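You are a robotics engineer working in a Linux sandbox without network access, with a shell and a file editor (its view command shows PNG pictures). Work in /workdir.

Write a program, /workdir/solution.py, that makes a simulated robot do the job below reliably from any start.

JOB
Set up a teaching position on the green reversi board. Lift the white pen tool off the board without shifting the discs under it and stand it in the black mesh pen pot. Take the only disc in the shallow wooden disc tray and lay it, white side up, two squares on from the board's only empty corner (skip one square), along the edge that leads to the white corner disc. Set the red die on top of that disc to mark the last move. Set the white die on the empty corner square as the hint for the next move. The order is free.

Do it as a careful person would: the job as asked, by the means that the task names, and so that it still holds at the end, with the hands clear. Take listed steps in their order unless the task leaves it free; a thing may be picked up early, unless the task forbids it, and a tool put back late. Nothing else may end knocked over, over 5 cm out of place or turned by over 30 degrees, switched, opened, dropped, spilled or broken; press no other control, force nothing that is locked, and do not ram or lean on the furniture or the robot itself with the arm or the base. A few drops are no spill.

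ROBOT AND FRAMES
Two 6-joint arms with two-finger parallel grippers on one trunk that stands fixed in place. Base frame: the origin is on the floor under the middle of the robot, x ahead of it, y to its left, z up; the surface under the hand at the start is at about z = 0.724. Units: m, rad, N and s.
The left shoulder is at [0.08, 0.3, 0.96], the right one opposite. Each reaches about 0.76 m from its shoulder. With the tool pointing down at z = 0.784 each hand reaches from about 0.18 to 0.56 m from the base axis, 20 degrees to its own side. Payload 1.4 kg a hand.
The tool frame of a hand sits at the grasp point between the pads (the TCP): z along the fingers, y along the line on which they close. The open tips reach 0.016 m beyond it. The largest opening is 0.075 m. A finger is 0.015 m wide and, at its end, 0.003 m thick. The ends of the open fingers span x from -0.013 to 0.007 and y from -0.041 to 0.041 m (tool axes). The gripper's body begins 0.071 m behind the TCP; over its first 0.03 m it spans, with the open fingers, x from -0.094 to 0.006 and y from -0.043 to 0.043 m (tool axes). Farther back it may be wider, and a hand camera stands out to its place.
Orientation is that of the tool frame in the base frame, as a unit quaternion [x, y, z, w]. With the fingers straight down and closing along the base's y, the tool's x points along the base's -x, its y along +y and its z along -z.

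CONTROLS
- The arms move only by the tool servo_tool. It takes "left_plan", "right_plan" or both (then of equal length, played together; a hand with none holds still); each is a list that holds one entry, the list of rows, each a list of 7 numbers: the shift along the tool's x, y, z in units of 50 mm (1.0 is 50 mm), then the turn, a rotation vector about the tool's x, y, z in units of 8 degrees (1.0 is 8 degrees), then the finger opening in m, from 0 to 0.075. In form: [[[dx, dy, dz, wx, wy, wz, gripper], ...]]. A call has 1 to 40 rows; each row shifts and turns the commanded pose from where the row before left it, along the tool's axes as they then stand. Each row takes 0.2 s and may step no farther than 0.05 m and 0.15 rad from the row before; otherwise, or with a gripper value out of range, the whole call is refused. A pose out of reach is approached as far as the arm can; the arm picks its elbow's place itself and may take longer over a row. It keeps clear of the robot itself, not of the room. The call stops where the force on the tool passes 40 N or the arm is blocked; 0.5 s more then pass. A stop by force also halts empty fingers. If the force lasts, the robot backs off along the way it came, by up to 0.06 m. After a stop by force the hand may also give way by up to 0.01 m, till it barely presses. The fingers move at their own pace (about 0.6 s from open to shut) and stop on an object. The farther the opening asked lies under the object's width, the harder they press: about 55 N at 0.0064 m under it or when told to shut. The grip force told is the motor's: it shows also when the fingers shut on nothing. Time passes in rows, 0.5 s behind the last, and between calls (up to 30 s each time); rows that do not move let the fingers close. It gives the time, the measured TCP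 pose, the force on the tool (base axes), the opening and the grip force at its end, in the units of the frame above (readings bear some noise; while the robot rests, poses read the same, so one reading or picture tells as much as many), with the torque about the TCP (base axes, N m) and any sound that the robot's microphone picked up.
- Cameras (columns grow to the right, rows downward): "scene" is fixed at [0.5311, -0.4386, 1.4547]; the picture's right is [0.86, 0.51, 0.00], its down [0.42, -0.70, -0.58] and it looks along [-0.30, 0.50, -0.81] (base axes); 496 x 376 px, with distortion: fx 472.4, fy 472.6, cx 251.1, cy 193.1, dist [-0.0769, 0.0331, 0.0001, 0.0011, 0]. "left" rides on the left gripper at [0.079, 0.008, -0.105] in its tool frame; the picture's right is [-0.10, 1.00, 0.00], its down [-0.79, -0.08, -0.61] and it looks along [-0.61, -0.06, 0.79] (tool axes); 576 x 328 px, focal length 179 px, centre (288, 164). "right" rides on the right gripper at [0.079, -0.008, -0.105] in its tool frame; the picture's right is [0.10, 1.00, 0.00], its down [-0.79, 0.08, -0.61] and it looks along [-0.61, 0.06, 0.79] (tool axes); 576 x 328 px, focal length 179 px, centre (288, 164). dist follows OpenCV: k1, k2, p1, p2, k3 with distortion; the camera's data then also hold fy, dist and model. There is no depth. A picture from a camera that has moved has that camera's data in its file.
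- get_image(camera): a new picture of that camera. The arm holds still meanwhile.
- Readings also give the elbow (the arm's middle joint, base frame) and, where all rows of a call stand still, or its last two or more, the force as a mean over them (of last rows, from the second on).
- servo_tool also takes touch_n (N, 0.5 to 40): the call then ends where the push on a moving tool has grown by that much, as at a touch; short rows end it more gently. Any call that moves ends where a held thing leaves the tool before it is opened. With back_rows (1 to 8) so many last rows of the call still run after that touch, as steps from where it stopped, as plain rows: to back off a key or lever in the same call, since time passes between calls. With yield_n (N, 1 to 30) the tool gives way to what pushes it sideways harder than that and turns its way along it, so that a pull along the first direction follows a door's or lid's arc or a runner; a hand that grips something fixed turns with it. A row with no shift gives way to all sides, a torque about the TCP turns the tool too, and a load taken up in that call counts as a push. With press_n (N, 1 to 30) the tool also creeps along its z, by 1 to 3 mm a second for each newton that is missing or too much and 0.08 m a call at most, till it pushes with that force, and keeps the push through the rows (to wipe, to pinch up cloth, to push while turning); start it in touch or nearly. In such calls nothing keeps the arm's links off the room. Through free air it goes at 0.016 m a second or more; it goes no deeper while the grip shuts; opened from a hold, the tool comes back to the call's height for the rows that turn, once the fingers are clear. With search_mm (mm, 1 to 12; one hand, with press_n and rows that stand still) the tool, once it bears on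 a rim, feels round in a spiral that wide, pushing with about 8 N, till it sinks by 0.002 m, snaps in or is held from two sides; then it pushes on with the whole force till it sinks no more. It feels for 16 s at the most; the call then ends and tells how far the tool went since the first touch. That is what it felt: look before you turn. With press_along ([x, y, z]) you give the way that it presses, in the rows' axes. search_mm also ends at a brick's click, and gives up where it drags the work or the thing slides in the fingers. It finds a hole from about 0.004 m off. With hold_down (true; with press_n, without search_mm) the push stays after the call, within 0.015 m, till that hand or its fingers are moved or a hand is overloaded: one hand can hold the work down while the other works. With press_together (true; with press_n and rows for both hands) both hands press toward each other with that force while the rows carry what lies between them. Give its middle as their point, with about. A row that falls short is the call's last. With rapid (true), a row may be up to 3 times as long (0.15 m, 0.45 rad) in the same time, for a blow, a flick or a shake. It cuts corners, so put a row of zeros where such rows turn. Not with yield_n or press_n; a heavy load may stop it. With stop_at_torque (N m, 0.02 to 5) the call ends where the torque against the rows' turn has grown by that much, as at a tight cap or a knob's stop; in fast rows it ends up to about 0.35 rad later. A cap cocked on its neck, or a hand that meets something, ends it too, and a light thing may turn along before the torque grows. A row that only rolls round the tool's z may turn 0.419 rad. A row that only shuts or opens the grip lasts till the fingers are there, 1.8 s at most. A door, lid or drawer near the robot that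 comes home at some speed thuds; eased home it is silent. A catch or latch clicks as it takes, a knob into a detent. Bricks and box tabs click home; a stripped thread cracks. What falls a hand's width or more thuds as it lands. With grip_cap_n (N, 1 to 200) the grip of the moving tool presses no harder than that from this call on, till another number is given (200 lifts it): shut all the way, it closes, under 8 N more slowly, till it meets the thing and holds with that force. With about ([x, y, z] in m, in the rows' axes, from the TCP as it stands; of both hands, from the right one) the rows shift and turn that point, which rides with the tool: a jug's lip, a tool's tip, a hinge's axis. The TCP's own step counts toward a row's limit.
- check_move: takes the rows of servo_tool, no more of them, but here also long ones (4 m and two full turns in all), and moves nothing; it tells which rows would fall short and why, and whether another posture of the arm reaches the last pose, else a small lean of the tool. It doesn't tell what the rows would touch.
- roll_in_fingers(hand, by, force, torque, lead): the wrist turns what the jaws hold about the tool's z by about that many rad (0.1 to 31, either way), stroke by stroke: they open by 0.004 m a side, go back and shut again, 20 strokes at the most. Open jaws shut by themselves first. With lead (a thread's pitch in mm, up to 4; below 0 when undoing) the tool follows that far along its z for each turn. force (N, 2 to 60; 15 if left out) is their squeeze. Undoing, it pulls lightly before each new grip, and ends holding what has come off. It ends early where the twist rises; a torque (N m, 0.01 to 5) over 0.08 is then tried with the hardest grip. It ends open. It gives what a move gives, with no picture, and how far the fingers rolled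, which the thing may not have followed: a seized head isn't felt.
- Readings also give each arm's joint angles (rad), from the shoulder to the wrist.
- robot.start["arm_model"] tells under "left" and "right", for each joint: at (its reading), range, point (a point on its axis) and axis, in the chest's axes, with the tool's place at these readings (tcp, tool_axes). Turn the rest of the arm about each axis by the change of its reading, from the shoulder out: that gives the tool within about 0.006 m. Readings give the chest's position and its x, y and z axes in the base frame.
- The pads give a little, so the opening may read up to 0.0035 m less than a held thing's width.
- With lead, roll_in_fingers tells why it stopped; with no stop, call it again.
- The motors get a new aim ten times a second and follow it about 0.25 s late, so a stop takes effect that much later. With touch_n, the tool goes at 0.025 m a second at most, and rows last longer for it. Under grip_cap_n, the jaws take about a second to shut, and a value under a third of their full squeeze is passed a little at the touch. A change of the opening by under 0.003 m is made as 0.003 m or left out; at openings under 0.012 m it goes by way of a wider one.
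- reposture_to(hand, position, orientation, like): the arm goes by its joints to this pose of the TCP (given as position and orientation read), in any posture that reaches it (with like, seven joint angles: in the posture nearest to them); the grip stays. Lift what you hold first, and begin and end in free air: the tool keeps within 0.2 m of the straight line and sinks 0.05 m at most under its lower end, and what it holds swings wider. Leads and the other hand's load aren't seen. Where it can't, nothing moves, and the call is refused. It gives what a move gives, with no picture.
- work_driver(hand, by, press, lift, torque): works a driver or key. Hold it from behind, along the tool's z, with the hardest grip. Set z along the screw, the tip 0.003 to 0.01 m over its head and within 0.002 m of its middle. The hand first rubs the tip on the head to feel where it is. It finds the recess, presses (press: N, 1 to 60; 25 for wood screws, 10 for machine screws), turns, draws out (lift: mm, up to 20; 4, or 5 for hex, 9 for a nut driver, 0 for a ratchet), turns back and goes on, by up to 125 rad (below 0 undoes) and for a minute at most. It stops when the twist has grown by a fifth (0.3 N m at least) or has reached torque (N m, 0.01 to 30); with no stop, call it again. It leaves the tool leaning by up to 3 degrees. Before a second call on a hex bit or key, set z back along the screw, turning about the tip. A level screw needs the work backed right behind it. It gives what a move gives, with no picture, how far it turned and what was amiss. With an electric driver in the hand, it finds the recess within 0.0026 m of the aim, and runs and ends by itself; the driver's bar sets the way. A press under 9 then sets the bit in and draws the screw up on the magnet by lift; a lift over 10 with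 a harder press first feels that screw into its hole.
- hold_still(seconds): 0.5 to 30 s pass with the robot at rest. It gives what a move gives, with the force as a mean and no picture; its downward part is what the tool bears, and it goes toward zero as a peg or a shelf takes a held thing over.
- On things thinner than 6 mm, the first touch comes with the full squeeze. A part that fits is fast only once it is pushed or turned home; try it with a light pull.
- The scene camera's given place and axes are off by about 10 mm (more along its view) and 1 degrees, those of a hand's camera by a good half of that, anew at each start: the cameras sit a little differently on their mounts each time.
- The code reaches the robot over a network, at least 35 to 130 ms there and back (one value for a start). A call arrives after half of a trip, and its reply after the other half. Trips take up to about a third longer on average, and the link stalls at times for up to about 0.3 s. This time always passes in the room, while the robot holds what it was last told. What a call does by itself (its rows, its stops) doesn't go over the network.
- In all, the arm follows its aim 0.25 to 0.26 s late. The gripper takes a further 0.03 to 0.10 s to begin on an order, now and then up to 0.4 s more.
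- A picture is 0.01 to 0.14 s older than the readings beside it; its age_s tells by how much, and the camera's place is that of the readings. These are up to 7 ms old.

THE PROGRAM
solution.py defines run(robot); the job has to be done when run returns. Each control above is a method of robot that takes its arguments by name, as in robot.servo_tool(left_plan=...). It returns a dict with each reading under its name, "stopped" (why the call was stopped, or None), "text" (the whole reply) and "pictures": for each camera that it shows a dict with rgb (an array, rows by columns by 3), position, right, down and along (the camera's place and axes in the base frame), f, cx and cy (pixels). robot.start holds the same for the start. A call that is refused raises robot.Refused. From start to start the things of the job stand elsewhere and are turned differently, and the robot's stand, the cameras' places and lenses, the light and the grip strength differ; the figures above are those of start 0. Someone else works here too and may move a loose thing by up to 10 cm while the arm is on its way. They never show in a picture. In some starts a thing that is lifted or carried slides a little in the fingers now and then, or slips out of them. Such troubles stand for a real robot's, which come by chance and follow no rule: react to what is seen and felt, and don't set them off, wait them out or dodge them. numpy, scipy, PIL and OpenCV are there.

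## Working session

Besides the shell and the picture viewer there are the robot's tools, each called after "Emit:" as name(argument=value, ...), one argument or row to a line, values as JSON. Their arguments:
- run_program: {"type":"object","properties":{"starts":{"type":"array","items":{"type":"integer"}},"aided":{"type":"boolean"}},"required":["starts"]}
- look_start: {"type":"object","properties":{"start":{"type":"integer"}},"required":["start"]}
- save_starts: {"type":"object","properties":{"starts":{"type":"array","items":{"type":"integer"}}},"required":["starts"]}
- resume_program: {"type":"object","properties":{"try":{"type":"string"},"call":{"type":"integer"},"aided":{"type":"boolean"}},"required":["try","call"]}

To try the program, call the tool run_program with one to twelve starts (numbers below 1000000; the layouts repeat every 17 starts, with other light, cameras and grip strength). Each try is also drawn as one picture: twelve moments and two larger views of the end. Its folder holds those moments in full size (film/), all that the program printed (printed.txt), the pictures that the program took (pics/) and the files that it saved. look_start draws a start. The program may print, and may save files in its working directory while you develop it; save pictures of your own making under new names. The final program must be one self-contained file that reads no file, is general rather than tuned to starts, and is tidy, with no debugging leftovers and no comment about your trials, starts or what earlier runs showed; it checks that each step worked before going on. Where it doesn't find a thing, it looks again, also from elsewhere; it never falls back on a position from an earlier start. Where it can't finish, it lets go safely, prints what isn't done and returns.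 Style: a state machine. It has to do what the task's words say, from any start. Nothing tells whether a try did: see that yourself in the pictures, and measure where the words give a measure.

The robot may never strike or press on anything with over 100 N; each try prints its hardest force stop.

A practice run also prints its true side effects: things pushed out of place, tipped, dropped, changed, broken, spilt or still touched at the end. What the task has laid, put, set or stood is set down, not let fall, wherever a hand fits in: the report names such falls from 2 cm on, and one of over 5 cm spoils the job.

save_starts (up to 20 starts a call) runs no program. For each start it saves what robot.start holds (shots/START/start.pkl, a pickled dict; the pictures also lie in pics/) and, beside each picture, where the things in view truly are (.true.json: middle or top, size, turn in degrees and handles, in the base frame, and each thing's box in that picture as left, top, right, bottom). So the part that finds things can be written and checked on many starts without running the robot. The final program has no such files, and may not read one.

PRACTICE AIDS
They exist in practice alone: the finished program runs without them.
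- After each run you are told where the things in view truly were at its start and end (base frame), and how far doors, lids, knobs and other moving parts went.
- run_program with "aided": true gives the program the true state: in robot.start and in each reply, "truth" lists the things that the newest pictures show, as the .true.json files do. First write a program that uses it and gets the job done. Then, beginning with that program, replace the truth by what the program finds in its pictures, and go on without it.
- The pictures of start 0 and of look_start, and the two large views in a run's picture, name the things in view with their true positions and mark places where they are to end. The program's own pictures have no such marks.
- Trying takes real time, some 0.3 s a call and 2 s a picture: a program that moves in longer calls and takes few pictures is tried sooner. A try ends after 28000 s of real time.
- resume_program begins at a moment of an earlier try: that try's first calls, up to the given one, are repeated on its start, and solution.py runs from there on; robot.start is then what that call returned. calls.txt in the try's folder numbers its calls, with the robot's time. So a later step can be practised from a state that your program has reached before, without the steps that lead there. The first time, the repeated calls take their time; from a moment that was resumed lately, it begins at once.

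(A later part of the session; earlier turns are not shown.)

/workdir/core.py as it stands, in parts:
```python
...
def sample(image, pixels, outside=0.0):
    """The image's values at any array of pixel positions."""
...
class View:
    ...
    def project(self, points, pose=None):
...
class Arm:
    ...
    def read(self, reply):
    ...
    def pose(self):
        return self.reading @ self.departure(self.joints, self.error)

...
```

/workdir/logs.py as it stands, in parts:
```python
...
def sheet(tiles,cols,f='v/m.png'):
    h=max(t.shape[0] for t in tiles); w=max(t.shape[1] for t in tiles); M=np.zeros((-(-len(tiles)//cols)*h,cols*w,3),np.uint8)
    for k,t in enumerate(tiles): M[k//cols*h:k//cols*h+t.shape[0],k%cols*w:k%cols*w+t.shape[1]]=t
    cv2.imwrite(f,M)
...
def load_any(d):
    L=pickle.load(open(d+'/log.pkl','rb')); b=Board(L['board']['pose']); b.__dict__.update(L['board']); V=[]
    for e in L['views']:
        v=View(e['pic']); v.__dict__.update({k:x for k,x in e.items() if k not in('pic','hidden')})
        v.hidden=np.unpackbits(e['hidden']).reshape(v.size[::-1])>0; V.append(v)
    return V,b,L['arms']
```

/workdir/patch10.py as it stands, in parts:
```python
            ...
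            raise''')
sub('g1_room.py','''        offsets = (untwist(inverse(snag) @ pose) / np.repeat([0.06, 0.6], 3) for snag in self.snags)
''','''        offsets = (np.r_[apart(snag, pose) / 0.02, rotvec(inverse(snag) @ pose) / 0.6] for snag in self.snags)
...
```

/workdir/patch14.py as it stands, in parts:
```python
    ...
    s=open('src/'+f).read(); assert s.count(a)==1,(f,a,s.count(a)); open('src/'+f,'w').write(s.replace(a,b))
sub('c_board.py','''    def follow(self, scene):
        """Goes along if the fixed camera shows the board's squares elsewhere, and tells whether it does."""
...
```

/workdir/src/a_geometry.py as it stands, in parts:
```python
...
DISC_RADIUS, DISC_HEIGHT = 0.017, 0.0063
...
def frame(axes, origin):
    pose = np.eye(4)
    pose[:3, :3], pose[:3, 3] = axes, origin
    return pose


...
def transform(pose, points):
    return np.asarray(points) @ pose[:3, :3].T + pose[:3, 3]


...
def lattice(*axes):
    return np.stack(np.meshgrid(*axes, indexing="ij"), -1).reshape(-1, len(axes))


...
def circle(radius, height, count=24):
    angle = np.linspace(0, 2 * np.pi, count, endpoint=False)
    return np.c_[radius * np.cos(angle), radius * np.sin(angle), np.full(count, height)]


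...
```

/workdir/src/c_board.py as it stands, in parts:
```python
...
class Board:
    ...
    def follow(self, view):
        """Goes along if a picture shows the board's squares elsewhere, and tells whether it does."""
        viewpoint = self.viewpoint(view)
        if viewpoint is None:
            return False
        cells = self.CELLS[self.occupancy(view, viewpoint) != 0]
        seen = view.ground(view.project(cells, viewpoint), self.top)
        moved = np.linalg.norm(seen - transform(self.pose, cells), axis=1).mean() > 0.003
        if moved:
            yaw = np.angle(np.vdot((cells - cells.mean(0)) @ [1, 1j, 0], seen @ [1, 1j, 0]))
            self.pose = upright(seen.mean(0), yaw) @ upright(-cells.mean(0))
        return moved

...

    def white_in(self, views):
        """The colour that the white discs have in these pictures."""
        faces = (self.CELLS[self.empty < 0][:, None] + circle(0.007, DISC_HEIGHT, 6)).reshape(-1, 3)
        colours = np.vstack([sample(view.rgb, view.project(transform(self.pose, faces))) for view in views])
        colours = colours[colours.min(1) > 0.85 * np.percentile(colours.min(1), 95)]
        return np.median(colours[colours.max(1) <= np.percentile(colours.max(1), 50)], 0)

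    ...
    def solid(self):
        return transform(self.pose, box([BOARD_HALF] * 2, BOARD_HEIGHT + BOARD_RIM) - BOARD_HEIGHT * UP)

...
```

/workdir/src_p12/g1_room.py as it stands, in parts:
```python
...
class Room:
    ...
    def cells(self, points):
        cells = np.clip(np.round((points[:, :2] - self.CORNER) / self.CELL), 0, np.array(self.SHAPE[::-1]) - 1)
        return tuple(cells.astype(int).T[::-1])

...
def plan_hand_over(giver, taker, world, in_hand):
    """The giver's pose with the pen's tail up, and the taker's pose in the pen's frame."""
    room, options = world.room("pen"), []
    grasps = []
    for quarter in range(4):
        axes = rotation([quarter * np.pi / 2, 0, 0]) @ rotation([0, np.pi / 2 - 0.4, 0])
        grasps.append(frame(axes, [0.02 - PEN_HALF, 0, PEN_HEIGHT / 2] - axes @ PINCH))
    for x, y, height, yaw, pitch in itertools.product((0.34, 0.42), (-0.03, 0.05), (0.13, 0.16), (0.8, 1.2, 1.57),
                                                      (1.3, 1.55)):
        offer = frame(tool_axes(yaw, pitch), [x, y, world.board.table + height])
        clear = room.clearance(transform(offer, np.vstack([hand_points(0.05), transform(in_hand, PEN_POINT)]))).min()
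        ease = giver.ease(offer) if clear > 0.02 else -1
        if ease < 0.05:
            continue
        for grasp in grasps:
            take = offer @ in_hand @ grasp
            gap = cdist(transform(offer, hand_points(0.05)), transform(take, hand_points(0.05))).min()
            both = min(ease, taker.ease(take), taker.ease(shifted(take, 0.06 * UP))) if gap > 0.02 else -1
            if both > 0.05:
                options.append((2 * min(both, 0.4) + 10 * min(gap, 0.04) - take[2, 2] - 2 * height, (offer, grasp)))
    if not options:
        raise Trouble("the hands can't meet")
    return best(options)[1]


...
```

```bash
cd /workdir; cat > patch16.py <<'EOF'
def sub(f,a,b):
    s=open('src/'+f).read(); assert s.count(a)==1,(f,a,s.count(a)); open('src/'+f,'w').write(s.replace(a,b))
sub('c_board.py','''        """Goes along if a picture shows the board's squares elsewhere, and tells whether it does."""
''','''        """Goes along if a picture shows most of the board's squares elsewhere, and tells whether it does."""
''')
sub('c_board.py','moved = np.linalg.norm(seen','moved = len(cells) > 45 and np.linalg.norm(seen')
sub('g1_room.py','''    """The giver's pose with the pen's tail up, and the taker's pose in the pen's frame."""
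    room, options = world.room("pen"), []
    grasps = []
''','''    """The giver's pose with the pen's tail up, well in from the table's edge, and the taker's in the pen's frame."""
    room, edge, grasps, options = world.room("pen"), world.board.solid()[:, 0].min(), [], []
''')
sub('g1_room.py','''itertools.product((0.34, 0.42), (-0.03, 0.05), (0.13, 0.16), (0.8, 1.2, 1.57),
                                                      (1.3, 1.55)):''','''itertools.product((0.34, 0.38, 0.42, 0.46), (-0.03, 0.05), (0.13, 0.16),
                                                      (0.8, 1.2, 1.57), (1.3, 1.55)):''')
sub('g1_room.py','''                options.append((2 * min(both, 0.4) + 10 * min(gap, 0.04) - take[2, 2] - 2 * height, (offer, grasp)))
''','''                rating = 2 * min(both, 0.4) + 10 * min(gap, 0.04) + 4 * min(x - edge, 0.1) - take[2, 2] - 2 * height
                options.append((rating, (offer, grasp)))
''')
sub('c_board.py','''    def white_in(self, views):
''','''    def spots(self, views):
        """Where the discs lie in the board's frame: by each one's square, the round gap in the green felt."""
        plane = lattice(*[np.arange(-180, 181) * 0.001] * 2, [DISC_HEIGHT / 2])
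        points, green, seen = transform(self.pose, plane), 0, 1e-9
        for view in views:
            pixels, rays = view.project(points), view.pose[:3, 3] - points
            weight = sample(np.float32(~view.hidden), pixels) * (rays[:, 2] / (rays ** 2).sum(1)) ** 3
            green, seen = green + weight * sample(view.green, pixels), seen + weight
        radius = np.linalg.norm(lattice(*[range(-24, 25)] * 2), axis=1).reshape(49, 49) * 0.001
        kernel = (radius - DISC_RADIUS) * np.exp(-((radius - DISC_RADIUS) / 0.003) ** 2)
        match = cv2.filter2D((green / seen).reshape(361, 361), -1, kernel - 0.0002 * (radius < DISC_RADIUS)).ravel()
        near = cdist(self.CELLS[self.empty < 0], plane) < 0.028
        return plane[np.where(near, match, -np.inf).argmax(1)]

    def white_in(self, views):
''')
EOF
python3 patch16.py; ./build.sh dev droppen; cat > an88.py <<'EOF'
from logs import *
from multiprocessing import Pool
cv2.setNumThreads(1)
def truth(V,cells):
    P=np.full((len(cells),2),np.nan)
    for v in V:
        if not v.all or v.Bt is None: continue
        for t in v.all:
            if t['name']=='reversi disc':
                c=(np.array(t['centre'])-v.Bt[:3,3])[:2]; d=np.linalg.norm(cells[:,:2]-c,axis=1)
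                if d.min()<0.025: P[d.argmin()]=c
    return P
def job(d):
    V,b,A=load_any(d); cal=[v for v in V if v.state=='calibrate' and v.fitted and v.camera!='scene']
    if '2022' in d: return ''
    idx=np.flatnonzero(b.empty<0); cells=b.CELLS[idx]
    t=time.time(); home=b.spots(cal)[:,:2]; t=time.time()-t
    T0=truth([v for v in V if v.name!='pen'],cells); T1=truth(V,cells)
    e0=np.linalg.norm(home-T0,axis=1)*1e3
    last=[v for v in V if v.state=='survey' and v.fitted and v.camera!='scene' and v.call>V[-1].call-14]
    now=b.spots(last)[:,:2]; m=np.linalg.norm(now-home,axis=1)*1e3
    two=[[v for v in cal if v.camera==c][0] for c in('left','right')]
    m2=np.linalg.norm(b.spots(two)[:,:2]-home,axis=1)*1e3; m1=np.linalg.norm(b.spots(two[1:])[:,:2]-home,axis=1)*1e3
    return d[5:]+' n%d %.1fs home err mean %.1f max %.1f | two: max %.1f (%d) right only %.1f (%d) | %d survey views: '%(len(idx),t,np.nanmean(e0),np.nanmax(e0),m2.max(),idx[m2.argmax()],m1.max(),idx[m1.argmax()],len(last))+' '.join('%d:%.0f(%.0f)'%(k,a,1e3*np.linalg.norm(u-w)) for k,a,u,w in zip(idx,m,T1,T0) if a>4 or np.linalg.norm(u-w)>0.004)
with Pool(2) as p:
    for r in p.imap(job,sorted(glob.glob('runs/032_*'))): print(r,flush=True)
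EOF
OMP_NUM_THREADS=1 timeout 550 python3 an88.py
```

```text
032_start2016 n50 0.2s home err mean 0.6 max 2.8 | two: max 7.2 (49) right only 29.7 (57) | 3 survey views: 0:4(0) 1:5(0) 2:4(0) 8:6(0) 9:5(0) 10:4(0) 11:4(0) 13:5(0) 14:21(21) 16:4(0) 17:4(0) 24:6(0) 25:5(0) 32:6(0) 33:5(nan) 34:5(nan) 36:7(nan) 41:6(nan) 42:5(nan) 49:6(nan) 50:4(nan) 54:5(nan) 56:4(nan) 58:5(nan) 61:4(nan)
032_start2017 n50 0.2s home err mean 0.7 max 3.2 | two: max 5.0 (49) right only 20.9 (57) | 3 survey views: 0:5(0) 1:6(0) 2:4(0) 4:4(0) 8:5(0) 9:5(0) 11:4(0) 16:6(0) 24:7(0) 32:5(0) 34:4(0) 36:9(nan) 41:5(nan) 44:4(nan) 47:5(0) 49:5(nan) 50:4(nan) 57:4(nan) 58:4(nan)
032_start2018 n50 0.1s home err mean 0.6 max 2.2 | two: max 8.9 (56) right only 23.2 (41) | 2 survey views: 1:5(0) 9:6(0) 16:4(0) 20:4(0) 24:5(0) 27:4(nan) 32:4(nan) 33:4(nan) 35:4(nan) 36:10(nan) 37:9(0) 41:4(nan) 42:29(nan) 44:7(nan) 49:8(nan) 54:9(nan) 56:10(nan) 57:4(nan) 61:4(nan)
032_start2019 n50 0.1s home err mean 0.8 max 2.2 | two: max 15.3 (56) right only 31.3 (49) | 2 survey views: 0:4(0) 1:4(0) 17:5(0) 20:4(0) 24:4(0) 25:30(nan) 32:5(nan) 33:4(nan) 42:5(nan) 44:4(nan) 49:5(nan) 56:29(nan) 58:4(nan) 61:6(nan)
032_start2020 n50 0.1s home err mean 0.6 max 2.2 | two: max 6.0 (56) right only 29.1 (57) | 3 survey views: 1:5(0) 9:5(0) 10:4(4) 16:5(0) 32:6(0) 33:4(0) 34:5(nan) 36:8(nan) 41:5(nan) 42:31(nan) 44:5(nan) 46:5(nan) 49:6(nan) 50:4(nan) 54:5(nan) 56:6(nan) 58:4(nan)
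032_start2021 n50 0.1s home err mean 0.8 max 3.2 | two: max 5.0 (61) right only 12.1 (50) | 2 survey views: 5:5(4) 13:9(7)

032_start2023 n50 0.1s home err mean 0.8 max 2.2 | two: max 6.3 (58) right only 22.7 (58) | 3 survey views: 16:5(0) 21:4(0) 32:5(0) 33:4(nan) 34:4(nan) 41:4(nan) 49:5(nan) 50:4(nan) 56:29(nan) 58:4(nan)
032_start2024 n50 0.2s home err mean 0.8 max 2.2 | two: max 5.0 (49) right only 21.0 (49) | 2 survey views: 24:5(0) 32:4(0) 33:5(nan) 34:4(nan) 41:4(nan) 42:4(nan) 49:5(nan) 50:4(nan) 56:29(nan) 58:4(nan)
032_start2025 n50 0.1s home err mean 0.5 max 1.4 | two: max 5.0 (49) right only 5.8 (58) | 3 survey views: 1:4(0) 8:4(0) 9:5(0) 12:14(12) 32:6(0) 33:5(nan) 34:5(nan) 35:4(nan) 42:4(nan) 49:6(nan) 50:5(nan) 58:4(nan) 61:4(nan)
032_start2026 n50 0.1s home err mean 0.7 max 3.6 | two: max 4.0 (56) right only 30.5 (56) | 4 survey views: 4:4(0)
032_start2027 n50 0.1s home err mean 1.1 max 6.3 | two: max 4.2 (36) right only 29.1 (46) | 2 survey views: 0:4(0) 1:5(0) 3:9(7) 4:7(6) 8:4(0) 9:5(0) 10:5(1) 11:8(1) 12:12(2) 16:5(0) 17:5(0) 18:4(0) 24:5(0) 25:5(nan) 27:4(nan) 32:4(nan) 33:4(nan) 34:6(nan) 35:5(nan) 36:15(nan) 40:6(nan) 41:5(nan) 42:5(nan) 45:5(nan) 46:30(0) 47:9(0) 49:7(nan) 53:4(nan) 54:5(0) 56:5(nan) 57:8(nan) 61:5(nan)
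```

```bash
cd /workdir; cat > an89.py <<'EOF'
from logs import *
exec(open('an88.py').read().split('def job')[0].split('cv2.setNumThreads(1)')[1])
plane = lattice(*[np.arange(-180, 181) * 0.001] * 2, [DISC_HEIGHT / 2])
def felt(b,views):
    points, green, seen = transform(b.pose, plane), 0, 1e-9
    for view in views:
        pixels, rays = view.project(points), view.pose[:3, 3] - points
        weight = sample(np.float32(~view.hidden), pixels) * (rays[:, 2] / (rays ** 2).sum(1)) ** 3
        green, seen = green + weight * sample(view.green, pixels), seen + weight
    return (green/seen).reshape(361,361),seen.reshape(361,361)
D={}
for d in sorted(glob.glob('runs/032_*')):
    if '2022' in d: continue
    V,b,A=load_any(d); cal=[v for v in V if v.state=='calibrate' and v.fitted and v.camera!='scene']
    idx=np.flatnonzero(b.empty<0); T0=truth([v for v in V if v.name!='pen'],b.CELLS[idx])
    two=[[v for v in cal if v.camera==c][0] for c in('left','right')]
    D[d]=dict(idx=idx,T0=T0,all=felt(b,cal),two=felt(b,two))
pickle.dump(D,open('felt.pkl','wb'))
T=[]
for d in ('runs/032_start2027','runs/032_start2019'):
    for k in('all','two'):
        im=cv2.cvtColor(cv2.resize(np.uint8(D[d][k][0]*255),None,fx=1.5,fy=1.5),cv2.COLOR_GRAY2BGR)
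        for p in D[d]['T0']:
            if not np.isnan(p[0]): cv2.circle(im,(int((p[1]*1e3+180.5)*1.5),int((p[0]*1e3+180.5)*1.5)),25,(0,0,255),1)
        T.append(im)
sheet(T,2)
EOF
python3 an89.py
```

```text
(no output)
```

View /workdir/v/m.png

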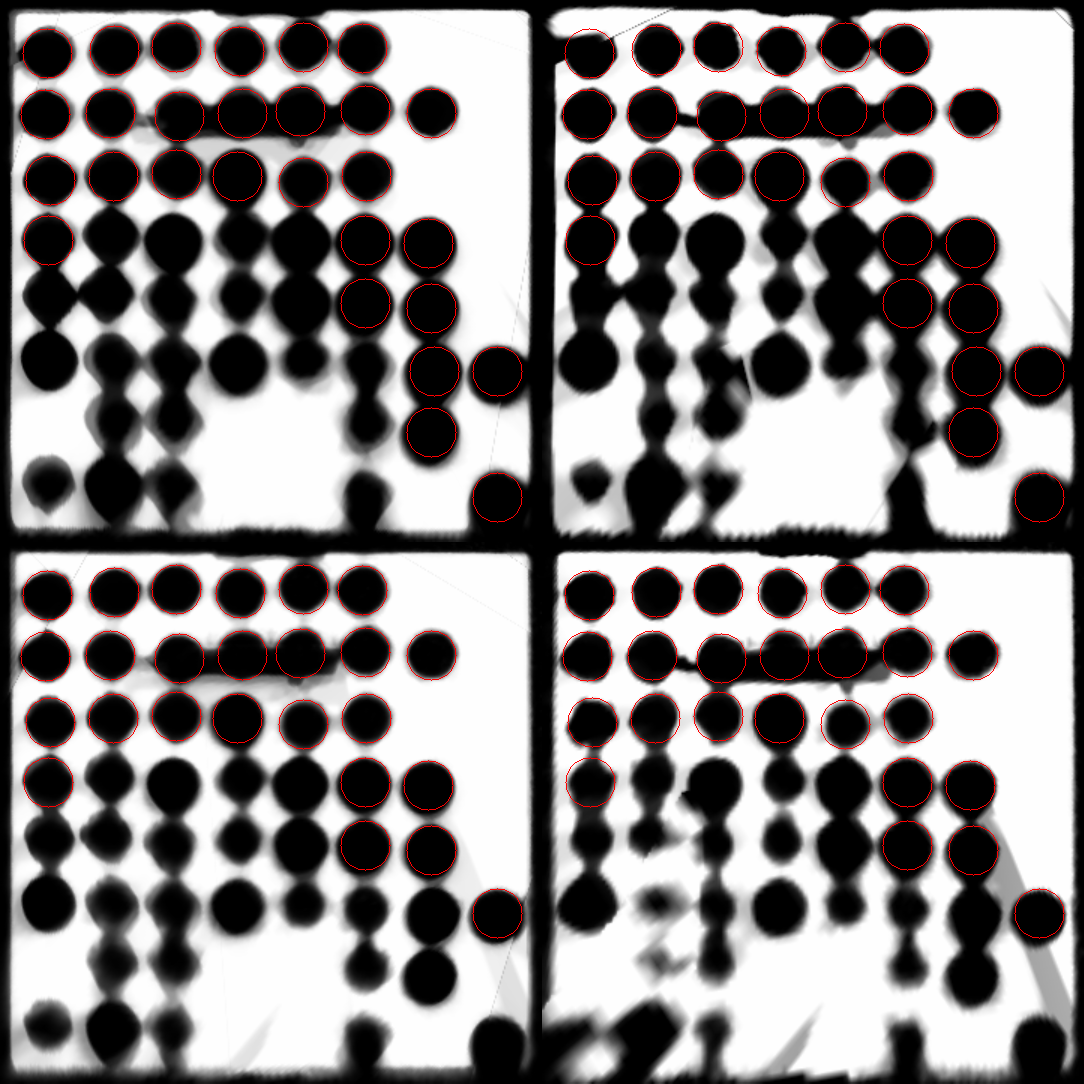

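```bash
cd /workdir && cat build.sh && wc -l src/*.py && ls && cat src/c_board.py
```

```text
#!/bin/bash
cd /workdir
cat src/*.py > core.py
case $1 in
 dev) (cat core.py; echo "STATES='find_board calibrate survey approach pick place hand_over insert recover put_back give_up finish slide'.split(); FAULT='$2'"; cat dev.py faults.py) > solution.py;;
 final) cp core.py solution.py;;
esac
python3 -m py_compile solution.py
  133 src/a_geometry.py
  119 src/b_view.py
  244 src/c_board.py
  251 src/d_arm.py
   79 src/e_rig.py
   71 src/f_things.py
  226 src/g1_room.py
  246 src/g2_see.py
  347 src/h_job.py
 1716 total
__pycache__
an1.py
an10.py
an11.py
an12.py
an13.py
an14.py
an15.py
an16.py
an17.py
an18.py
an19.py
an2.py
an20.py
an21.py
an22.py
an23.py
an24.py
an25.py
an26.py
an27.py
an28.py
an29.py
an3.py
an30.py
an31.py
an32.py
an33.py
an34.py
an35.py
an36.py
an37.py
an38.py
an39.py
an4.py
an40.py
an41.py
an42.py
an43.py
an44.py
an45.py
an46.py
an47.py
an48.py
an49.py
an5.py
an50.py
an51.py
an52.py
an53.py
an54.py
an55.py
an56.py
an57.py
an58.py
an59.py
an6.py
an60.py
an61.py
an62.py
an63.py
an64.py
an65.py
an66.py
an67.py
an68.py
an69.py
an7.py
an70.py
an71.py
an72.py
an73.py
an74.py
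an75.py
an76.py
an77.py
an78.py
an79.py
an8.py
an80.py
an81.py
an82.py
an83.py
an84.py
an85.py
an86.py
an87.py
an88.py
an89.py
an9.py
bad_disc.pkl
bad_pen.pkl
bad_red.pkl
bad_white.pkl
build.sh
cal.pkl
core.py
core_024.py
dev.py
exp2.py
exp3.py
exp4.py
exp5.py
exp_base.py
fake.py
fallback_013.py
fallback_029.py
faults.py
felt.pkl
kin.py
logs.py
mkworlds.py
mont.py
patch1.py
patch10.py
patch11.py
patch12.py
patch13.py
patch14.py
patch15.py
patch16.py
patch2.py
patch3.py
patch4.py
patch5.py
patch6.py
patch7.py
patch8.py
patch9.py
pics
rep.pkl
runs
s1.txt
s2.txt
s3.txt
s4.txt
shots
solution.py
src
src_016
src_024
src_029
src_p12
start0
stress.py
tab.py
v
vis.py
world_stub.py
worlds.pkl
# ---------------------------------------------------------------- the board

class BoardMatch:
    """Finds a camera's pose in the board's frame: first by the green area, then by the grid lines."""

    def __init__(self, view, guess, empty):
        self.view, self.guess = view, guess
        y, x = np.meshgrid(*[(np.arange(256) - 127.5) * 0.002] * 2, indexing="ij")
        i, j = (np.clip(np.floor(a / SQUARE + 4).astype(int), 0, 7) for a in (x, y))
        chance = np.where(np.hypot(x - (i - 3.5) * SQUARE, y - (j - 3.5) * SQUARE) < 0.018,
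                          0.47 + 0.45 * empty[8 * i + j], 0.9)
        self.chance = np.where(np.maximum(abs(x), abs(y)) > 4 * SQUARE + 0.002, 0, chance).astype(np.float32)
        pixels = lattice(np.arange(2, view.size[0], 4), np.arange(2, view.size[1], 4))
        pixels = pixels[~view.hidden[pixels[:, 1], pixels[:, 0]]]
        self.rays = view.rays(pixels).astype(np.float32)
        near = np.flatnonzero(abs(self.hits([guess])[0]).max(1) < 0.27)
        near = near[::1 + len(near) // 3000]
        self.rays, self.green = self.rays[near], view.green[pixels[near, 1], pixels[near, 0]]

    def hits(self, poses):
        poses = np.asarray(poses, np.float32)
        rays = self.rays @ poses[:, :3, :3].transpose(0, 2, 1)
        return poses[:, None, :2, 3] + rays[..., :2] * poses[:, None, 2:3, 3] / np.maximum(-rays[..., 2:], 1e-3)

    def score(self, poses, softness):
        chance = sample(blur(self.chance, softness), np.clip(self.hits(poses) / 0.002 + 127.5, -9, 300))
        return np.log(chance + 0.03) @ self.green + np.log(1 - 0.7 * chance) @ (1 - self.green)

    def search(self, cover):
        """Cross-entropy search round the guess, then the grid fit that agrees best with the green area."""
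        def poses(trials):
            moves = np.tile(np.eye(4), (len(trials), 1, 1))
            moves[:, :3, :3], moves[:, :3, 3] = Rotation.from_rotvec(trials[:, 3:]).as_matrix(), trials[:, :3]
            return self.guess @ moves

        if self.green.sum() < 30:
            return None
        random, mean, weight = np.random.default_rng(0), np.zeros(6), np.linalg.inv(cover)
        for stage in range(14):
            trials = random.multivariate_normal(mean, cover, 300 if stage else 900)
            score = self.score(poses(trials), max(1, 8 - 0.7 * stage)) - 2 * (trials @ weight * trials).sum(1)
            elite = trials[np.argsort(-score)[:30]]
            cover = 0.8 * (elite - mean).T @ (elite - mean) / len(elite) + 0.15 * cover
            mean = elite.mean(0)
        fit = self.refine(poses(mean[None])[0])
        if fit is None:
            return None
        options = [shifted(fit[0], [i * SQUARE, j * SQUARE, 0]) for i in (0, -1, 1) for j in (0, -1, 1)]
        choice = np.argmax(self.score(options, 1))
        return self.refine(options[choice]) if choice else fit

    def line_marks(self, pose, reach):
        """Points of the grid, the lines' normals in the picture, and where the lines are seen."""
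        view = self.view
        spots = lattice(np.arange(-4, 5), (np.arange(-4, 4)[:, None] + np.linspace(0.12, 0.88, 6)).ravel(), [0])
        points = np.r_[spots, spots[:, [1, 0, 2]]] * SQUARE
        along = np.repeat([[0.0, 1, 0], [1, 0, 0]], len(spots), 0)
        pixels = view.project(points, pose)
        tangent = view.project(points + 0.002 * along, pose) - pixels
        normal = tangent[:, ::-1] * [1, -1] / (np.linalg.norm(tangent, axis=1)[:, None] + 1e-9)
        per_mm = abs(((view.project(points + 0.001 * along[:, [1, 0, 2]], pose) - pixels) * normal).sum(1))
        use = view.inside(pixels, 3) & (per_mm > 0.3)
        points, pixels, tangent, normal = points[use], pixels[use], tangent[use], normal[use]
        offsets = np.arange(-reach - 0.5, reach + 0.51, 0.5)
        middle = pixels[:, None] + offsets[:, None] * normal[:, None]
        side = (np.clip(2 * per_mm[use], 1.6, 4)[:, None] * normal)[:, None]

        def strip(image, places):
            return sum(sample(image, places + k * tangent[:, None]) for k in (-1, 0, 1)) / 3

        light = np.log(blur(view.rgb[..., 1] + view.rgb[..., 2], 0.5) + 20)
        left, line, right = (strip(light, middle + k * side) for k in (-1, 0, 1))
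        ridge = (left + right) / 2 - line
        on_felt = np.minimum(strip(view.green, middle - side), strip(view.green, middle + side)) > 0.8
        score = np.where(on_felt & (np.minimum(left, right) - line > ridge / 2), ridge, 0)[:, 1:-1]
        crest = score.argmax(1) + 1
        before, peak, after = (ridge[np.arange(len(crest)), crest + k] for k in (-1, 0, 1))
        good = (score.max(1) > 0.05) & (peak >= before) & (peak >= after)
        offset = offsets[crest] + 0.25 * (before - after) / np.minimum(before - 2 * peak + after, -1e-6)
        return points[good], normal[good], (pixels + offset[:, None] * normal)[good]

    def refine(self, start):
        """The pose that fits the grid lines and its information matrix, or None."""
        pose, prior = start, np.diag([1 / 0.02 ** 2] * 3 + [1 / 0.08 ** 2] * 3)
        for reach in (5, 3, 2, 1.5):
            points, normal, seen = self.line_marks(pose, reach)
            if len(points) < 20:
                return None
            for stage in range(4):
                miss, rates = jacobian(
                    lambda d: ((self.view.project(points, pose @ twist(d)) - seen) * normal).sum(1), 6)
                weight = 1 / (1 + (miss / max(0.3, reach * 0.6 ** stage / 3)) ** 2) / 0.3 ** 2
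                information = rates.T @ (rates * weight[:, None]) + prior
                pose = pose @ twist(-np.linalg.solve(
                    information, rates.T @ (weight * miss) + prior @ untwist(inverse(start) @ pose)))
        return (pose, information) if np.mean(abs(miss) < 0.6) > 0.85 else None


class Board:
    """The board's level pose, and what its squares hold."""

    CELLS = (lattice(range(8), range(8), [3.5]) - 3.5) * SQUARE

    def __init__(self, pose):
        self.pose = pose
        self.top = pose[2, 3]
        self.table = self.top - BOARD_HEIGHT
        self.votes, self.lights = [np.zeros(64)], [[] for _ in self.CELLS]

    @classmethod
    def find(cls, view):
        """The board as this picture shows it, or None."""
        step, height = 0.004, TABLE_GUESS + BOARD_HEIGHT
        plane = lattice(np.arange(250) * step, np.arange(-175, 175) * step, [height])
        green = sample(view.green - 0.15, view.project(plane)).reshape(250, 350)
        window, options = lattice(range(-62, 63), range(-62, 63), [0]) * step, []
        for yaw in np.radians(np.arange(-45, 45, 3)):
            square = abs(window @ rotation(yaw * UP)).max(1) < 4 * SQUARE
            match = cv2.filter2D(green, -1, square.reshape(125, 125).astype(np.float32),
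                                 borderType=cv2.BORDER_CONSTANT)
            options.append((match.max(), upright(plane[match.argmax()], yaw)))
        guess = inverse(best(options)[1]) @ view.pose
        rates = jacobian(lambda d: untwist(inverse(guess) @ twist(d) @ guess), 6)[1]
        spread = np.array([0.008, 0.008, 0.02, 0.02, 0.02, 0.04])
        fit = BoardMatch(view, guess, np.zeros(64)).search(rates * spread ** 2 @ rates.T)
        if fit is None:
            return None
        seen = view.pose @ inverse(fit[0])
        board = cls(upright(seen[:3, 3], yaw_of(seen)))
        view.pose = board.pose @ fit[0]
        return board

    def viewpoint(self, view):
        """The camera's pose in the board's frame by a search of the whole picture, or None."""
        view = copy.copy(view)
        found = Board.find(view)
        pose = found and inverse(found.pose) @ view.pose
        return pose if found and (self.occupancy(view, pose) * self.empty < 0).sum() < 5 else None

    def follow(self, view):
        """Goes along if a picture shows most of the board's squares elsewhere, and tells whether it does."""
        viewpoint = self.viewpoint(view)
        if viewpoint is None:
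            return False
        cells = self.CELLS[self.occupancy(view, viewpoint) != 0]
        seen = view.ground(view.project(cells, viewpoint), self.top)
        moved = len(cells) > 45 and np.linalg.norm(seen - transform(self.pose, cells), axis=1).mean() > 0.003
        if moved:
            yaw = np.angle(np.vdot((cells - cells.mean(0)) @ [1, 1j, 0], seen @ [1, 1j, 0]))
            self.pose = upright(seen.mean(0), yaw) @ upright(-cells.mean(0))
        return moved

    @property
    def empty(self):
        """For each square: 1 if it is empty, -1 if it holds a disc, 0 if that isn't known."""
        return np.sign(np.sum(self.votes[-8:], 0))

    def around(self, view, pose, offsets, height):
        return view.project(self.CELLS[:, None] + lattice(offsets, offsets, [height]), pose)

    def occupancy(self, view, pose):
        middle = self.around(view, pose, [-0.006, 0, 0.006], 0.003)
        felt = sample(view.green, middle).mean(1)
        corners = sample(view.green, self.around(view, pose, [-0.018, 0.018], 0)).mean(1)
        return np.select([felt > 0.7, (felt < 0.3) & (corners > 0.4) & view.inside(middle).all(1)], [1, -1], 0)

    def match(self, view, cover):
        """The camera's pose by the grid and its information matrix, or None."""
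        matcher = BoardMatch(view, inverse(self.pose) @ view.pose, self.empty)
        sure = np.sqrt(np.diag(cover)[:3].sum()) < 0.004
        fit = (sure and matcher.refine(matcher.guess)) or matcher.search(2 * cover)
        if fit is None:
            return None
        agreement = self.occupancy(view, fit[0]) * self.empty
        if (agreement < 0).sum() > 1 + 0.08 * (agreement > 0).sum():
            return None
        return self.pose @ fit[0], fit[1]

    def note(self, view):
        pose = inverse(self.pose) @ view.pose
        faces = self.around(view, pose, [-0.009, 0, 0.009], DISC_HEIGHT)
        self.votes.append(self.occupancy(view, pose) * ~sample(np.float32(view.hidden), faces).any(1))
        for cell in np.flatnonzero(self.votes[-1] < 0):
            self.lights[cell].append(np.sort(sample(view.rgb[..., 1], faces[cell]))[2])

    @property
    def light(self):
        """How bright the disc on each square looks in most pictures; NaN where none was seen."""
        return np.array([np.median(values) if values else np.nan for values in self.lights])

    def spots(self, views):
        """Where the discs lie in the board's frame: by each one's square, the round gap in the green felt."""
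        plane = lattice(*[np.arange(-180, 181) * 0.001] * 2, [DISC_HEIGHT / 2])
        points, green, seen = transform(self.pose, plane), 0, 1e-9
        for view in views:
            pixels, rays = view.project(points), view.pose[:3, 3] - points
            weight = sample(np.float32(~view.hidden), pixels) * (rays[:, 2] / (rays ** 2).sum(1)) ** 3
            green, seen = green + weight * sample(view.green, pixels), seen + weight
        radius = np.linalg.norm(lattice(*[range(-24, 25)] * 2), axis=1).reshape(49, 49) * 0.001
        kernel = (radius - DISC_RADIUS) * np.exp(-((radius - DISC_RADIUS) / 0.003) ** 2)
        match = cv2.filter2D((green / seen).reshape(361, 361), -1, kernel - 0.0002 * (radius < DISC_RADIUS)).ravel()
        near = cdist(self.CELLS[self.empty < 0], plane) < 0.028
        return plane[np.where(near, match, -np.inf).argmax(1)]

    def white_in(self, views):
        """The colour that the white discs have in these pictures."""
        faces = (self.CELLS[self.empty < 0][:, None] + circle(0.007, DISC_HEIGHT, 6)).reshape(-1, 3)
        colours = np.vstack([sample(view.rgb, view.project(transform(self.pose, faces))) for view in views])
        colours = colours[colours.min(1) > 0.85 * np.percentile(colours.min(1), 95)]
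        return np.median(colours[colours.max(1) <= np.percentile(colours.max(1), 50)], 0)

    def table_beside(self, views):
        """Points on the bare table: of the strips beside the board, the one that looks most like wood."""
        def warmth(points):
            seen = [sample(np.float32(~view.hidden), view.project(points)) for view in views]
            warm = [sample(view.rgb, view.project(points)) @ [1, 0, -1] for view in views]
            return np.mean(np.sum(np.multiply(seen, warm), 0) / np.maximum(np.sum(seen, 0), 1))

        strip = lattice(np.arange(-0.16, 0.17, 0.008), BOARD_HALF + np.arange(0.02, 0.22, 0.008), [-BOARD_HEIGHT])
        strips = [transform(self.pose @ upright([0, 0, 0], quarter * np.pi / 2), strip) for quarter in range(4)]
        return max(strips, key=warmth)

    def solid(self):
        return transform(self.pose, box([BOARD_HALF] * 2, BOARD_HEIGHT + BOARD_RIM) - BOARD_HEIGHT * UP)

    def discs(self, white_only=False):
        """The discs as convex sets of points."""
        chosen = self.empty <= 0
        if white_only:
            chosen &= ~(self.light < 0.75 * np.nanpercentile(self.light, 90))
        return [transform(self.pose, cell + DISC) for cell in self.CELLS[chosen]]

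    def targets(self):
        """The only empty corner and the square two on toward the white corner, or None."""
        corners = [corner for corner in (0, 7, 56, 63) if self.empty[corner] > 0]
        if len(corners) != 1:
            return None
        light, corner = self.light, corners[0]
        dark, bright = sorted([corner ^ 7, corner ^ 56], key=lambda other: light[other])
        if not light[bright] - light[dark] > 60:
            return None
        return corner, corner + (bright - corner) * 2 // 7
```

```bash
cd /workdir && cat src/h_job.py
```

```text
# ---------------------------------------------------------------- the job

class Job:
    """The state machine: each state is a method that returns the next state."""

    def __init__(self, robot):
        self.rig = Rig(robot)
        self.left, self.right = self.rig.arms["left"], self.rig.arms["right"]
        self.tries, self.open_steps = dict.fromkeys(THINGS, 0), list(THINGS)
        self.world = self.name = self.arm = self.grasp = self.in_hand = self.carry_on = None
        self.setbacks, self.snags, self.outlooks = 0, [], itertools.cycle(BOARD_VIEWS)

    def run(self):
        state, remedies = self.find_board, iter([self.recover] * TROUBLES + [self.give_up] * 2)
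        while state is not None:
            try:
                state = state()
            except (Trouble, LookupError, TypeError, ValueError, cv2.error) as trouble:  # also from odd pictures
                print(f"Trouble: {trouble}.")
                state = next(remedies, None)
        print("Not done: " + ", ".join(self.open_steps) + "." if self.open_steps else "The position is set up.")

    # ------------------------------------------------------------ ways

    @property
    def table(self):
        return self.rig.board.table if self.rig.board else TABLE_GUESS

    def holds(self, arm):
        return self.in_hand is not None and arm is self.arm

    def travel(self, arm, goal, least=0.003):
        """Goes to a pose by the lowest way that is well clear, else by the best one with at least that clearance."""
        room, points, options = self.world and self.world.where and self.world.room(None), hand_points(arm.opening), []
        if self.holds(arm):
            points = np.vstack([points, transform(self.in_hand, THINGS[self.name].points)])
        for height in self.table + np.array((0, 0.07, 0.1, 0.14, 0.19, 0.25, 0.3) if room else (0.22, 0.18, 0)):
            rise, descent = arm.climb(arm.pose, height), arm.climb(goal, height)[::-1] or [goal]
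            whole = arm.path(rise + descent + [goal], 0.03)
            if whole is None:
                continue
            across = arm.path(rise + descent, 0.03)[len(arm.path(rise[:1], 0.03)) - 1:]
            swept = np.vstack([transform(reading @ arm.departure(joints, arm.error), points)
                               for reading, joints in across])
            clearance, overhung = (room.clearance(swept).min(), room.overhung(swept)) if room else (1, 0)
            if clearance > 0.016 and not overhung:
                return self.rig.follow(arm, whole)
            if clearance >= least:
                options.append((min(clearance, 0.016) - overhung + 0.001 * height, whole))
        if not options:
            self.snags.append(goal)
            raise Trouble(f"the {arm.name} hand has no clear way")
        return self.rig.follow(arm, best(options)[1])

    def park(self, arm):
        side, (height, pitch) = np.sign(arm.points[0, 1]), (0.3, 0.35) if self.holds(arm) else (0.26, 0.05)
        spot = np.r_[arm.points[0, :2], self.table + height] + 0.22 * heading(0.4 * side)
        if np.linalg.norm(arm.pose[:3, 3] - spot) > 0.05:
            self.travel(arm, frame(tool_axes(0.2 * side, pitch), spot), least=0)

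    def park_both(self):
        for arm in sorted((self.right, self.left), key=self.holds):
            self.park(arm)

    def reach(self, arm, goal):
        """Goes to a pose with the other arm out of the way."""
        self.park(self.left if arm is self.right else self.right)
        self.travel(arm, goal)

    def look_at(self, arm, target, turn=0.0, pitch=0.12, roll=0.0, distance=0.24):
        """A picture of the hand's camera, taken toward a point from the nearest pose within reach."""
        for lean in np.arange(pitch, 0.9, 0.12):
            axes = tool_axes(arm.bearing(target) + turn, lean, roll)
            pose = frame(axes, target + axes[:, 2] * distance / axes[2, 2])
            if arm.ease(pose) > 0.05:
                self.reach(arm, pose)
                break
        return self.rig.look(arm.name)

    def overview(self, name, bearing, distance):
        arm = self.rig.arms[name]
        return self.look_at(arm, np.r_[arm.points[0, :2], self.table] + distance * heading(bearing))

    def look_around(self):
        """Takes pictures from more and more places until all things are found."""
        self.park_both()
        scenes, views, held = self.rig.scene_views(), [], self.name if self.in_hand is not None else None
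        outlooks = [outlook for outlook in SURVEY_VIEWS if not self.holds(self.rig.arms[outlook[0]])]
        for count, outlook in enumerate(outlooks, 1):
            views.append(self.overview(*outlook))
            if count >= (3 if self.world.placed else 4) or count == len(outlooks):
                misfits = [view for view in views if not view.fitted]
                if 2 * len(misfits) >= len(views) and any(map(self.rig.board.follow, misfits)):
                    raise Trouble("the board has moved")
                self.world.recognise(scenes + views, held)
                if self.world.missing() <= {held}:
                    break

    def lower(self, goal, heights, way=UP, arm=None):
        """Comes down in steps, since each step corrects the one before."""
        arm = arm or self.arm
        for height in heights:
            stop = shifted(goal, height * way)
            self.rig.move(arm, stop, step=0.01)
            if np.linalg.norm((arm.pose - stop)[:3, 3]) > 0.01:
                self.snags.append(goal)
                raise Trouble(f"something is in the {arm.name} hand's way")

    def touch_down(self, goal, heights, way=UP):
        """Comes down until the held thing stands, which is early if it has slid in the fingers."""
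        for height in heights:
            stop = shifted(goal, height * way)
            self.rig.move(self.arm, stop, step=0.01)
            if self.arm.pose[2, 3] > stop[2, 3] + 0.005:
                break

    def check_hold(self, arm=None):
        arm = arm or self.arm
        if not THINGS[self.name].held_by(arm):
            raise Trouble(f"the {self.name} isn't in the {arm.name} hand")

    def let_go(self, spare, rise):
        """Opens the hand and draws it up."""
        arm = self.arm
        self.rig.set_grip(arm, max(arm.opening, THINGS[self.name].width) + spare)
        self.in_hand = None
        self.rig.move(arm, shifted(arm.pose, 0.012 * UP), shifted(arm.pose, rise * UP), step=0.01)

    def aim(self):
        """Corrects the grasp by a close look; False if the thing lies too differently for that."""
        before = self.world.where[self.name]
        now = self.world.look_closer(self.name, self.rig.look(self.arm.name))
        if now is None:
            self.snags.append(self.grasp)
            raise Trouble(f"the {self.name} isn't where it was")
        change = untwist(inverse(before) @ now)
        self.grasp = now @ inverse(before) @ self.grasp
        return np.linalg.norm(change[:3]) < 0.01 and abs(change[5]) < 0.3

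    # ------------------------------------------------------------ states

    def find_board(self):
        """Begins afresh, each time with a look from another place."""
        rig, outlook = self.rig, next(self.outlooks)
        rig.forget()
        self.park_both()
        scene = rig.look("scene")
        view = self.overview(*outlook) if outlook else scene
        rig.board = Board.find(view)
        if rig.board is None:
            raise Trouble("the board isn't in view")
        rig.board.note(view)
        return functools.partial(self.calibrate, scene)

    def calibrate(self, scene):
        """Learns from the board's grid where the hands and cameras truly are."""
        rig, board, pictures = self.rig, self.rig.board, {}
        for arm in (self.right, self.left):
            middle, side = board.pose[:3, 3], np.sign(arm.points[0, 1])
            target = middle - 0.12 * heading(arm.bearing(middle))
            views = [self.look_at(arm, target, side * turn, pitch, roll, distance)
                     for turn, pitch, roll, distance in CALIBRATION_VIEWS]
            fitted = [view for view in views if view.fitted]
            for view in fitted:
                board.note(view)
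            bearings = [0.9, 0.5, 0.0, 0.7, 1.1, 0.25]
            while len(fitted) < 3 or not arm.learn_fingertips(views):
                if len(fitted) < 3 or not bearings:
                    raise Trouble(f"the {arm.name} hand's camera can't be calibrated")
                views.append(self.overview(arm.name, side * bearings.pop(0), 0.42))
            pictures[arm.name] = fitted
        if board.targets() is None:
            raise Trouble("the board's corners aren't clear")
        rig.bare_table = board.table_beside(pictures["left"] + pictures["right"])
        viewpoint = board.viewpoint(scene)
        if viewpoint is not None:
            rig.scene_pose = scene.pose = board.pose @ viewpoint
            pictures["scene"] = [scene]
        rig.whites = {camera: board.white_in(views) for camera, views in pictures.items()}
        self.world = World(board, self.snags)
        return self.survey

    def survey(self):
        """Looks at the whole table and chooses the open step that has been tried least."""
        world = self.world
        self.look_around()
        self.open_steps = [name for name in THINGS if name not in world.placed]
        ready = [name for name in self.open_steps if name in world.where and self.tries[name] < TRIES
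                 and {"red die": "disc" in world.placed, "pen": "pot" in world.where}.get(name, True)]
        if not ready:
            return self.finish
        self.name = min(ready, key=lambda name: self.tries[name] // 2)
        self.tries[self.name] += 1
        return self.approach

    def approach(self):
        """Goes above the thing until a look from there finds it where it is expected."""
        for _ in range(4):
            plan = plan_grasp(self.rig.arms, self.world, self.name)
            if plan is None and self.name != "pen":
                plan = plan_slide(self.rig.arms, self.world, self.name)
            if plan is None:
                raise Trouble(f"the {self.name} is out of reach")
            self.arm, self.grasp, *shift = plan
            self.reach(self.arm, shifted(self.grasp, HOVER * UP))
            self.rig.set_grip(self.arm, THINGS[self.name].width + SPARE)
            if self.aim():
                self.lower(self.grasp, (0.024,))
                if self.aim():
                    return functools.partial(self.slide, *shift) if shift else self.pick
        raise Trouble(f"the {self.name} doesn't stay in its place")

    def slide(self, shift):
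        """Draws a thing that leaves the fingers no room into the open, pressing lightly on its top."""
        arm = self.arm
        self.rig.set_grip(arm, 0.0)
        self.lower(self.grasp, (0.011, 0.004, -0.002))
        self.rig.move(arm, shifted(self.grasp, shift - 0.002 * UP), step=0.003)
        self.rig.move(arm, shifted(self.grasp, shift + HOVER * UP), step=0.008)
        self.rig.set_grip(arm, THINGS[self.name].width + SPARE)
        return self.survey

    def pick(self):
        arm = self.arm
        self.lower(self.grasp, (0.011, 0.004, 0))
        self.rig.settle(arm, self.grasp, 0.0015, 5)
        self.rig.set_grip(arm, 0.0)
        self.check_hold()
        self.in_hand = pinched(arm.pose, self.world.where.pop(self.name), THINGS[self.name])
        self.carry_on, self.setbacks = self.hand_over if self.name == "pen" else self.place, 0
        self.rig.move(arm, shifted(self.grasp, 0.01 * UP), shifted(self.grasp, HOVER * UP), step=0.008)
        self.check_hold()
        return self.carry_on

    def place(self):
        arm, world = self.arm, self.world
        goal = plan_release(arm, world, self.name, self.in_hand)
        self.reach(arm, shifted(goal, HOVER * UP))
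        self.check_hold()
        views = [self.rig.look(arm.name)]
        self.lower(goal, (0.018,))
        views.append(self.rig.look(arm.name))
        if not any(view.fitted for view in views) and not self.setbacks:
            raise Trouble("the board isn't where it was")
        self.lower(goal, (0.008,))
        if self.name == "disc":
            held = arm.pose @ self.in_hand
            quality, seen = world.fit("disc", [self.rig.look(arm.name)], held)
            if quality > 0.8 and apart(seen, held) > 0.0035:
                self.in_hand, goal = inverse(arm.pose) @ seen, shifted(goal, (held - seen)[:3, 3])
                self.lower(goal, (0.008,))
        self.lower(goal, (0.003, -0.0005))
        self.rig.settle(arm, goal)
        self.check_hold()
        world.where[self.name] = world.grounded(self.name, arm.pose @ self.in_hand)
        self.let_go(0.012, HOVER)
        return self.survey

    def hand_over(self):
        """The right hand turns the pen's tail up, and the left hand takes it from above."""
        giver, taker = self.right, self.left
        offer, grasp = plan_hand_over(giver, taker, self.world, self.in_hand)
        self.reach(giver, offer)
        self.rig.settle(giver, offer)
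        self.check_hold()
        self.rig.set_grip(taker, PEN_WIDTH + 0.03)
        pen = giver.pose @ self.in_hand
        back = -pen[:3, 0]
        self.travel(taker, shifted(pen @ grasp, 0.06 * back))
        self.lower(pen @ grasp, (0.035, 0.015, 0.005, 0), back, taker)
        self.check_hold()
        self.rig.set_grip(taker, 0.0)
        self.check_hold(taker)
        self.arm, self.in_hand, self.carry_on = taker, pinched(taker.pose, pen, THINGS["pen"]), self.insert
        self.rig.set_grip(giver, PEN_WIDTH + 0.03)
        self.rig.move(giver, giver.pose @ twist([0, 0, -0.06, 0, 0, 0]), step=0.015)
        self.check_hold()
        return self.insert

    def insert(self):
        """Dips the pen's point into the middle of the pot's mouth, then stands it beside the pencil."""
        arm, world = self.arm, self.world
        if "pot" not in world.where:
            raise Trouble("the pot isn't in view")
        pot = world.where["pot"]
        pen = plan_stand(arm, world, self.in_hand, stands_in_pot(world))
        goal, back = pen @ inverse(self.in_hand), -pen[:3, 0]
        at_mouth = transform(pen, [PEN_HALF - POT_HEIGHT, 0, PEN_HEIGHT / 2])
        centred = shifted(goal, (pot[:3, 3] - at_mouth) * [0.8, 0.8, 0])
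        self.reach(arm, shifted(centred, 0.13 * back))
        quality, seen = world.fit("pot", self.rig.scene_views() + [self.rig.look(arm.name)], pot)
        if quality < 0.45 or apart(seen, pot) > 0.012:
            raise Trouble("the pot isn't where it was")
        self.lower(centred, (0.11, 0.095, 0.08), back)
        world.pen_brought_to = pot
        self.lower(goal, (0.065, 0.045, 0.025), back)
        self.touch_down(goal, (0.015, 0.006, -0.002), back)
        self.check_hold()
        self.let_go(0.03, 0.07)
        return self.survey

    def put_back(self):
        """Sets the held thing down where it came from, or else on a free spot."""
        if self.carry_on == self.insert:
            stands = stands_on_table(self.world, self.rig.bare_table)
            self.grasp = plan_stand(self.arm, self.world, self.in_hand, stands) @ inverse(self.in_hand)
        self.reach(self.arm, shifted(self.grasp, HOVER * UP))
        self.touch_down(self.grasp, (0.024, 0.016, 0.008, 0.003, 0))
        self.let_go(0.012, HOVER)
        return self.survey

    def back_off(self):
        """Opens a hand that has missed or lost its thing, and draws empty hands back from the work."""
        if self.in_hand is not None and not THINGS[self.name].held_by(self.arm):
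            self.in_hand = None
        for arm in (self.left, self.right):
            if self.holds(arm):
                continue
            if arm.grip == 0:
                self.rig.set_grip(arm, min(max(arm.opening, 0.016) + 0.016, WIDE_OPEN))
            back = UP if arm.pose[2, 2] < -0.5 else -arm.pose[:3, 2]
            path = arm.path([shifted(arm.pose, 0.05 * back)], 0.012)
            if path and arm.pose[2, 3] < self.table + 0.25:
                self.rig.follow(arm, path)

    def recover(self):
        self.back_off()
        if self.in_hand is None:
            return self.survey if self.world else self.find_board
        self.setbacks += 1
        if self.setbacks > (5 if self.carry_on == self.insert else 2):  # a pen laid aside is hard to take again
            return self.put_back
        self.look_around()
        return self.carry_on

    def give_up(self):
        self.back_off()
        if self.in_hand is not None:
            self.put_back()
        return self.finish

    def finish(self):
        self.park_both()


def run(robot):
    Job(robot).run()
```

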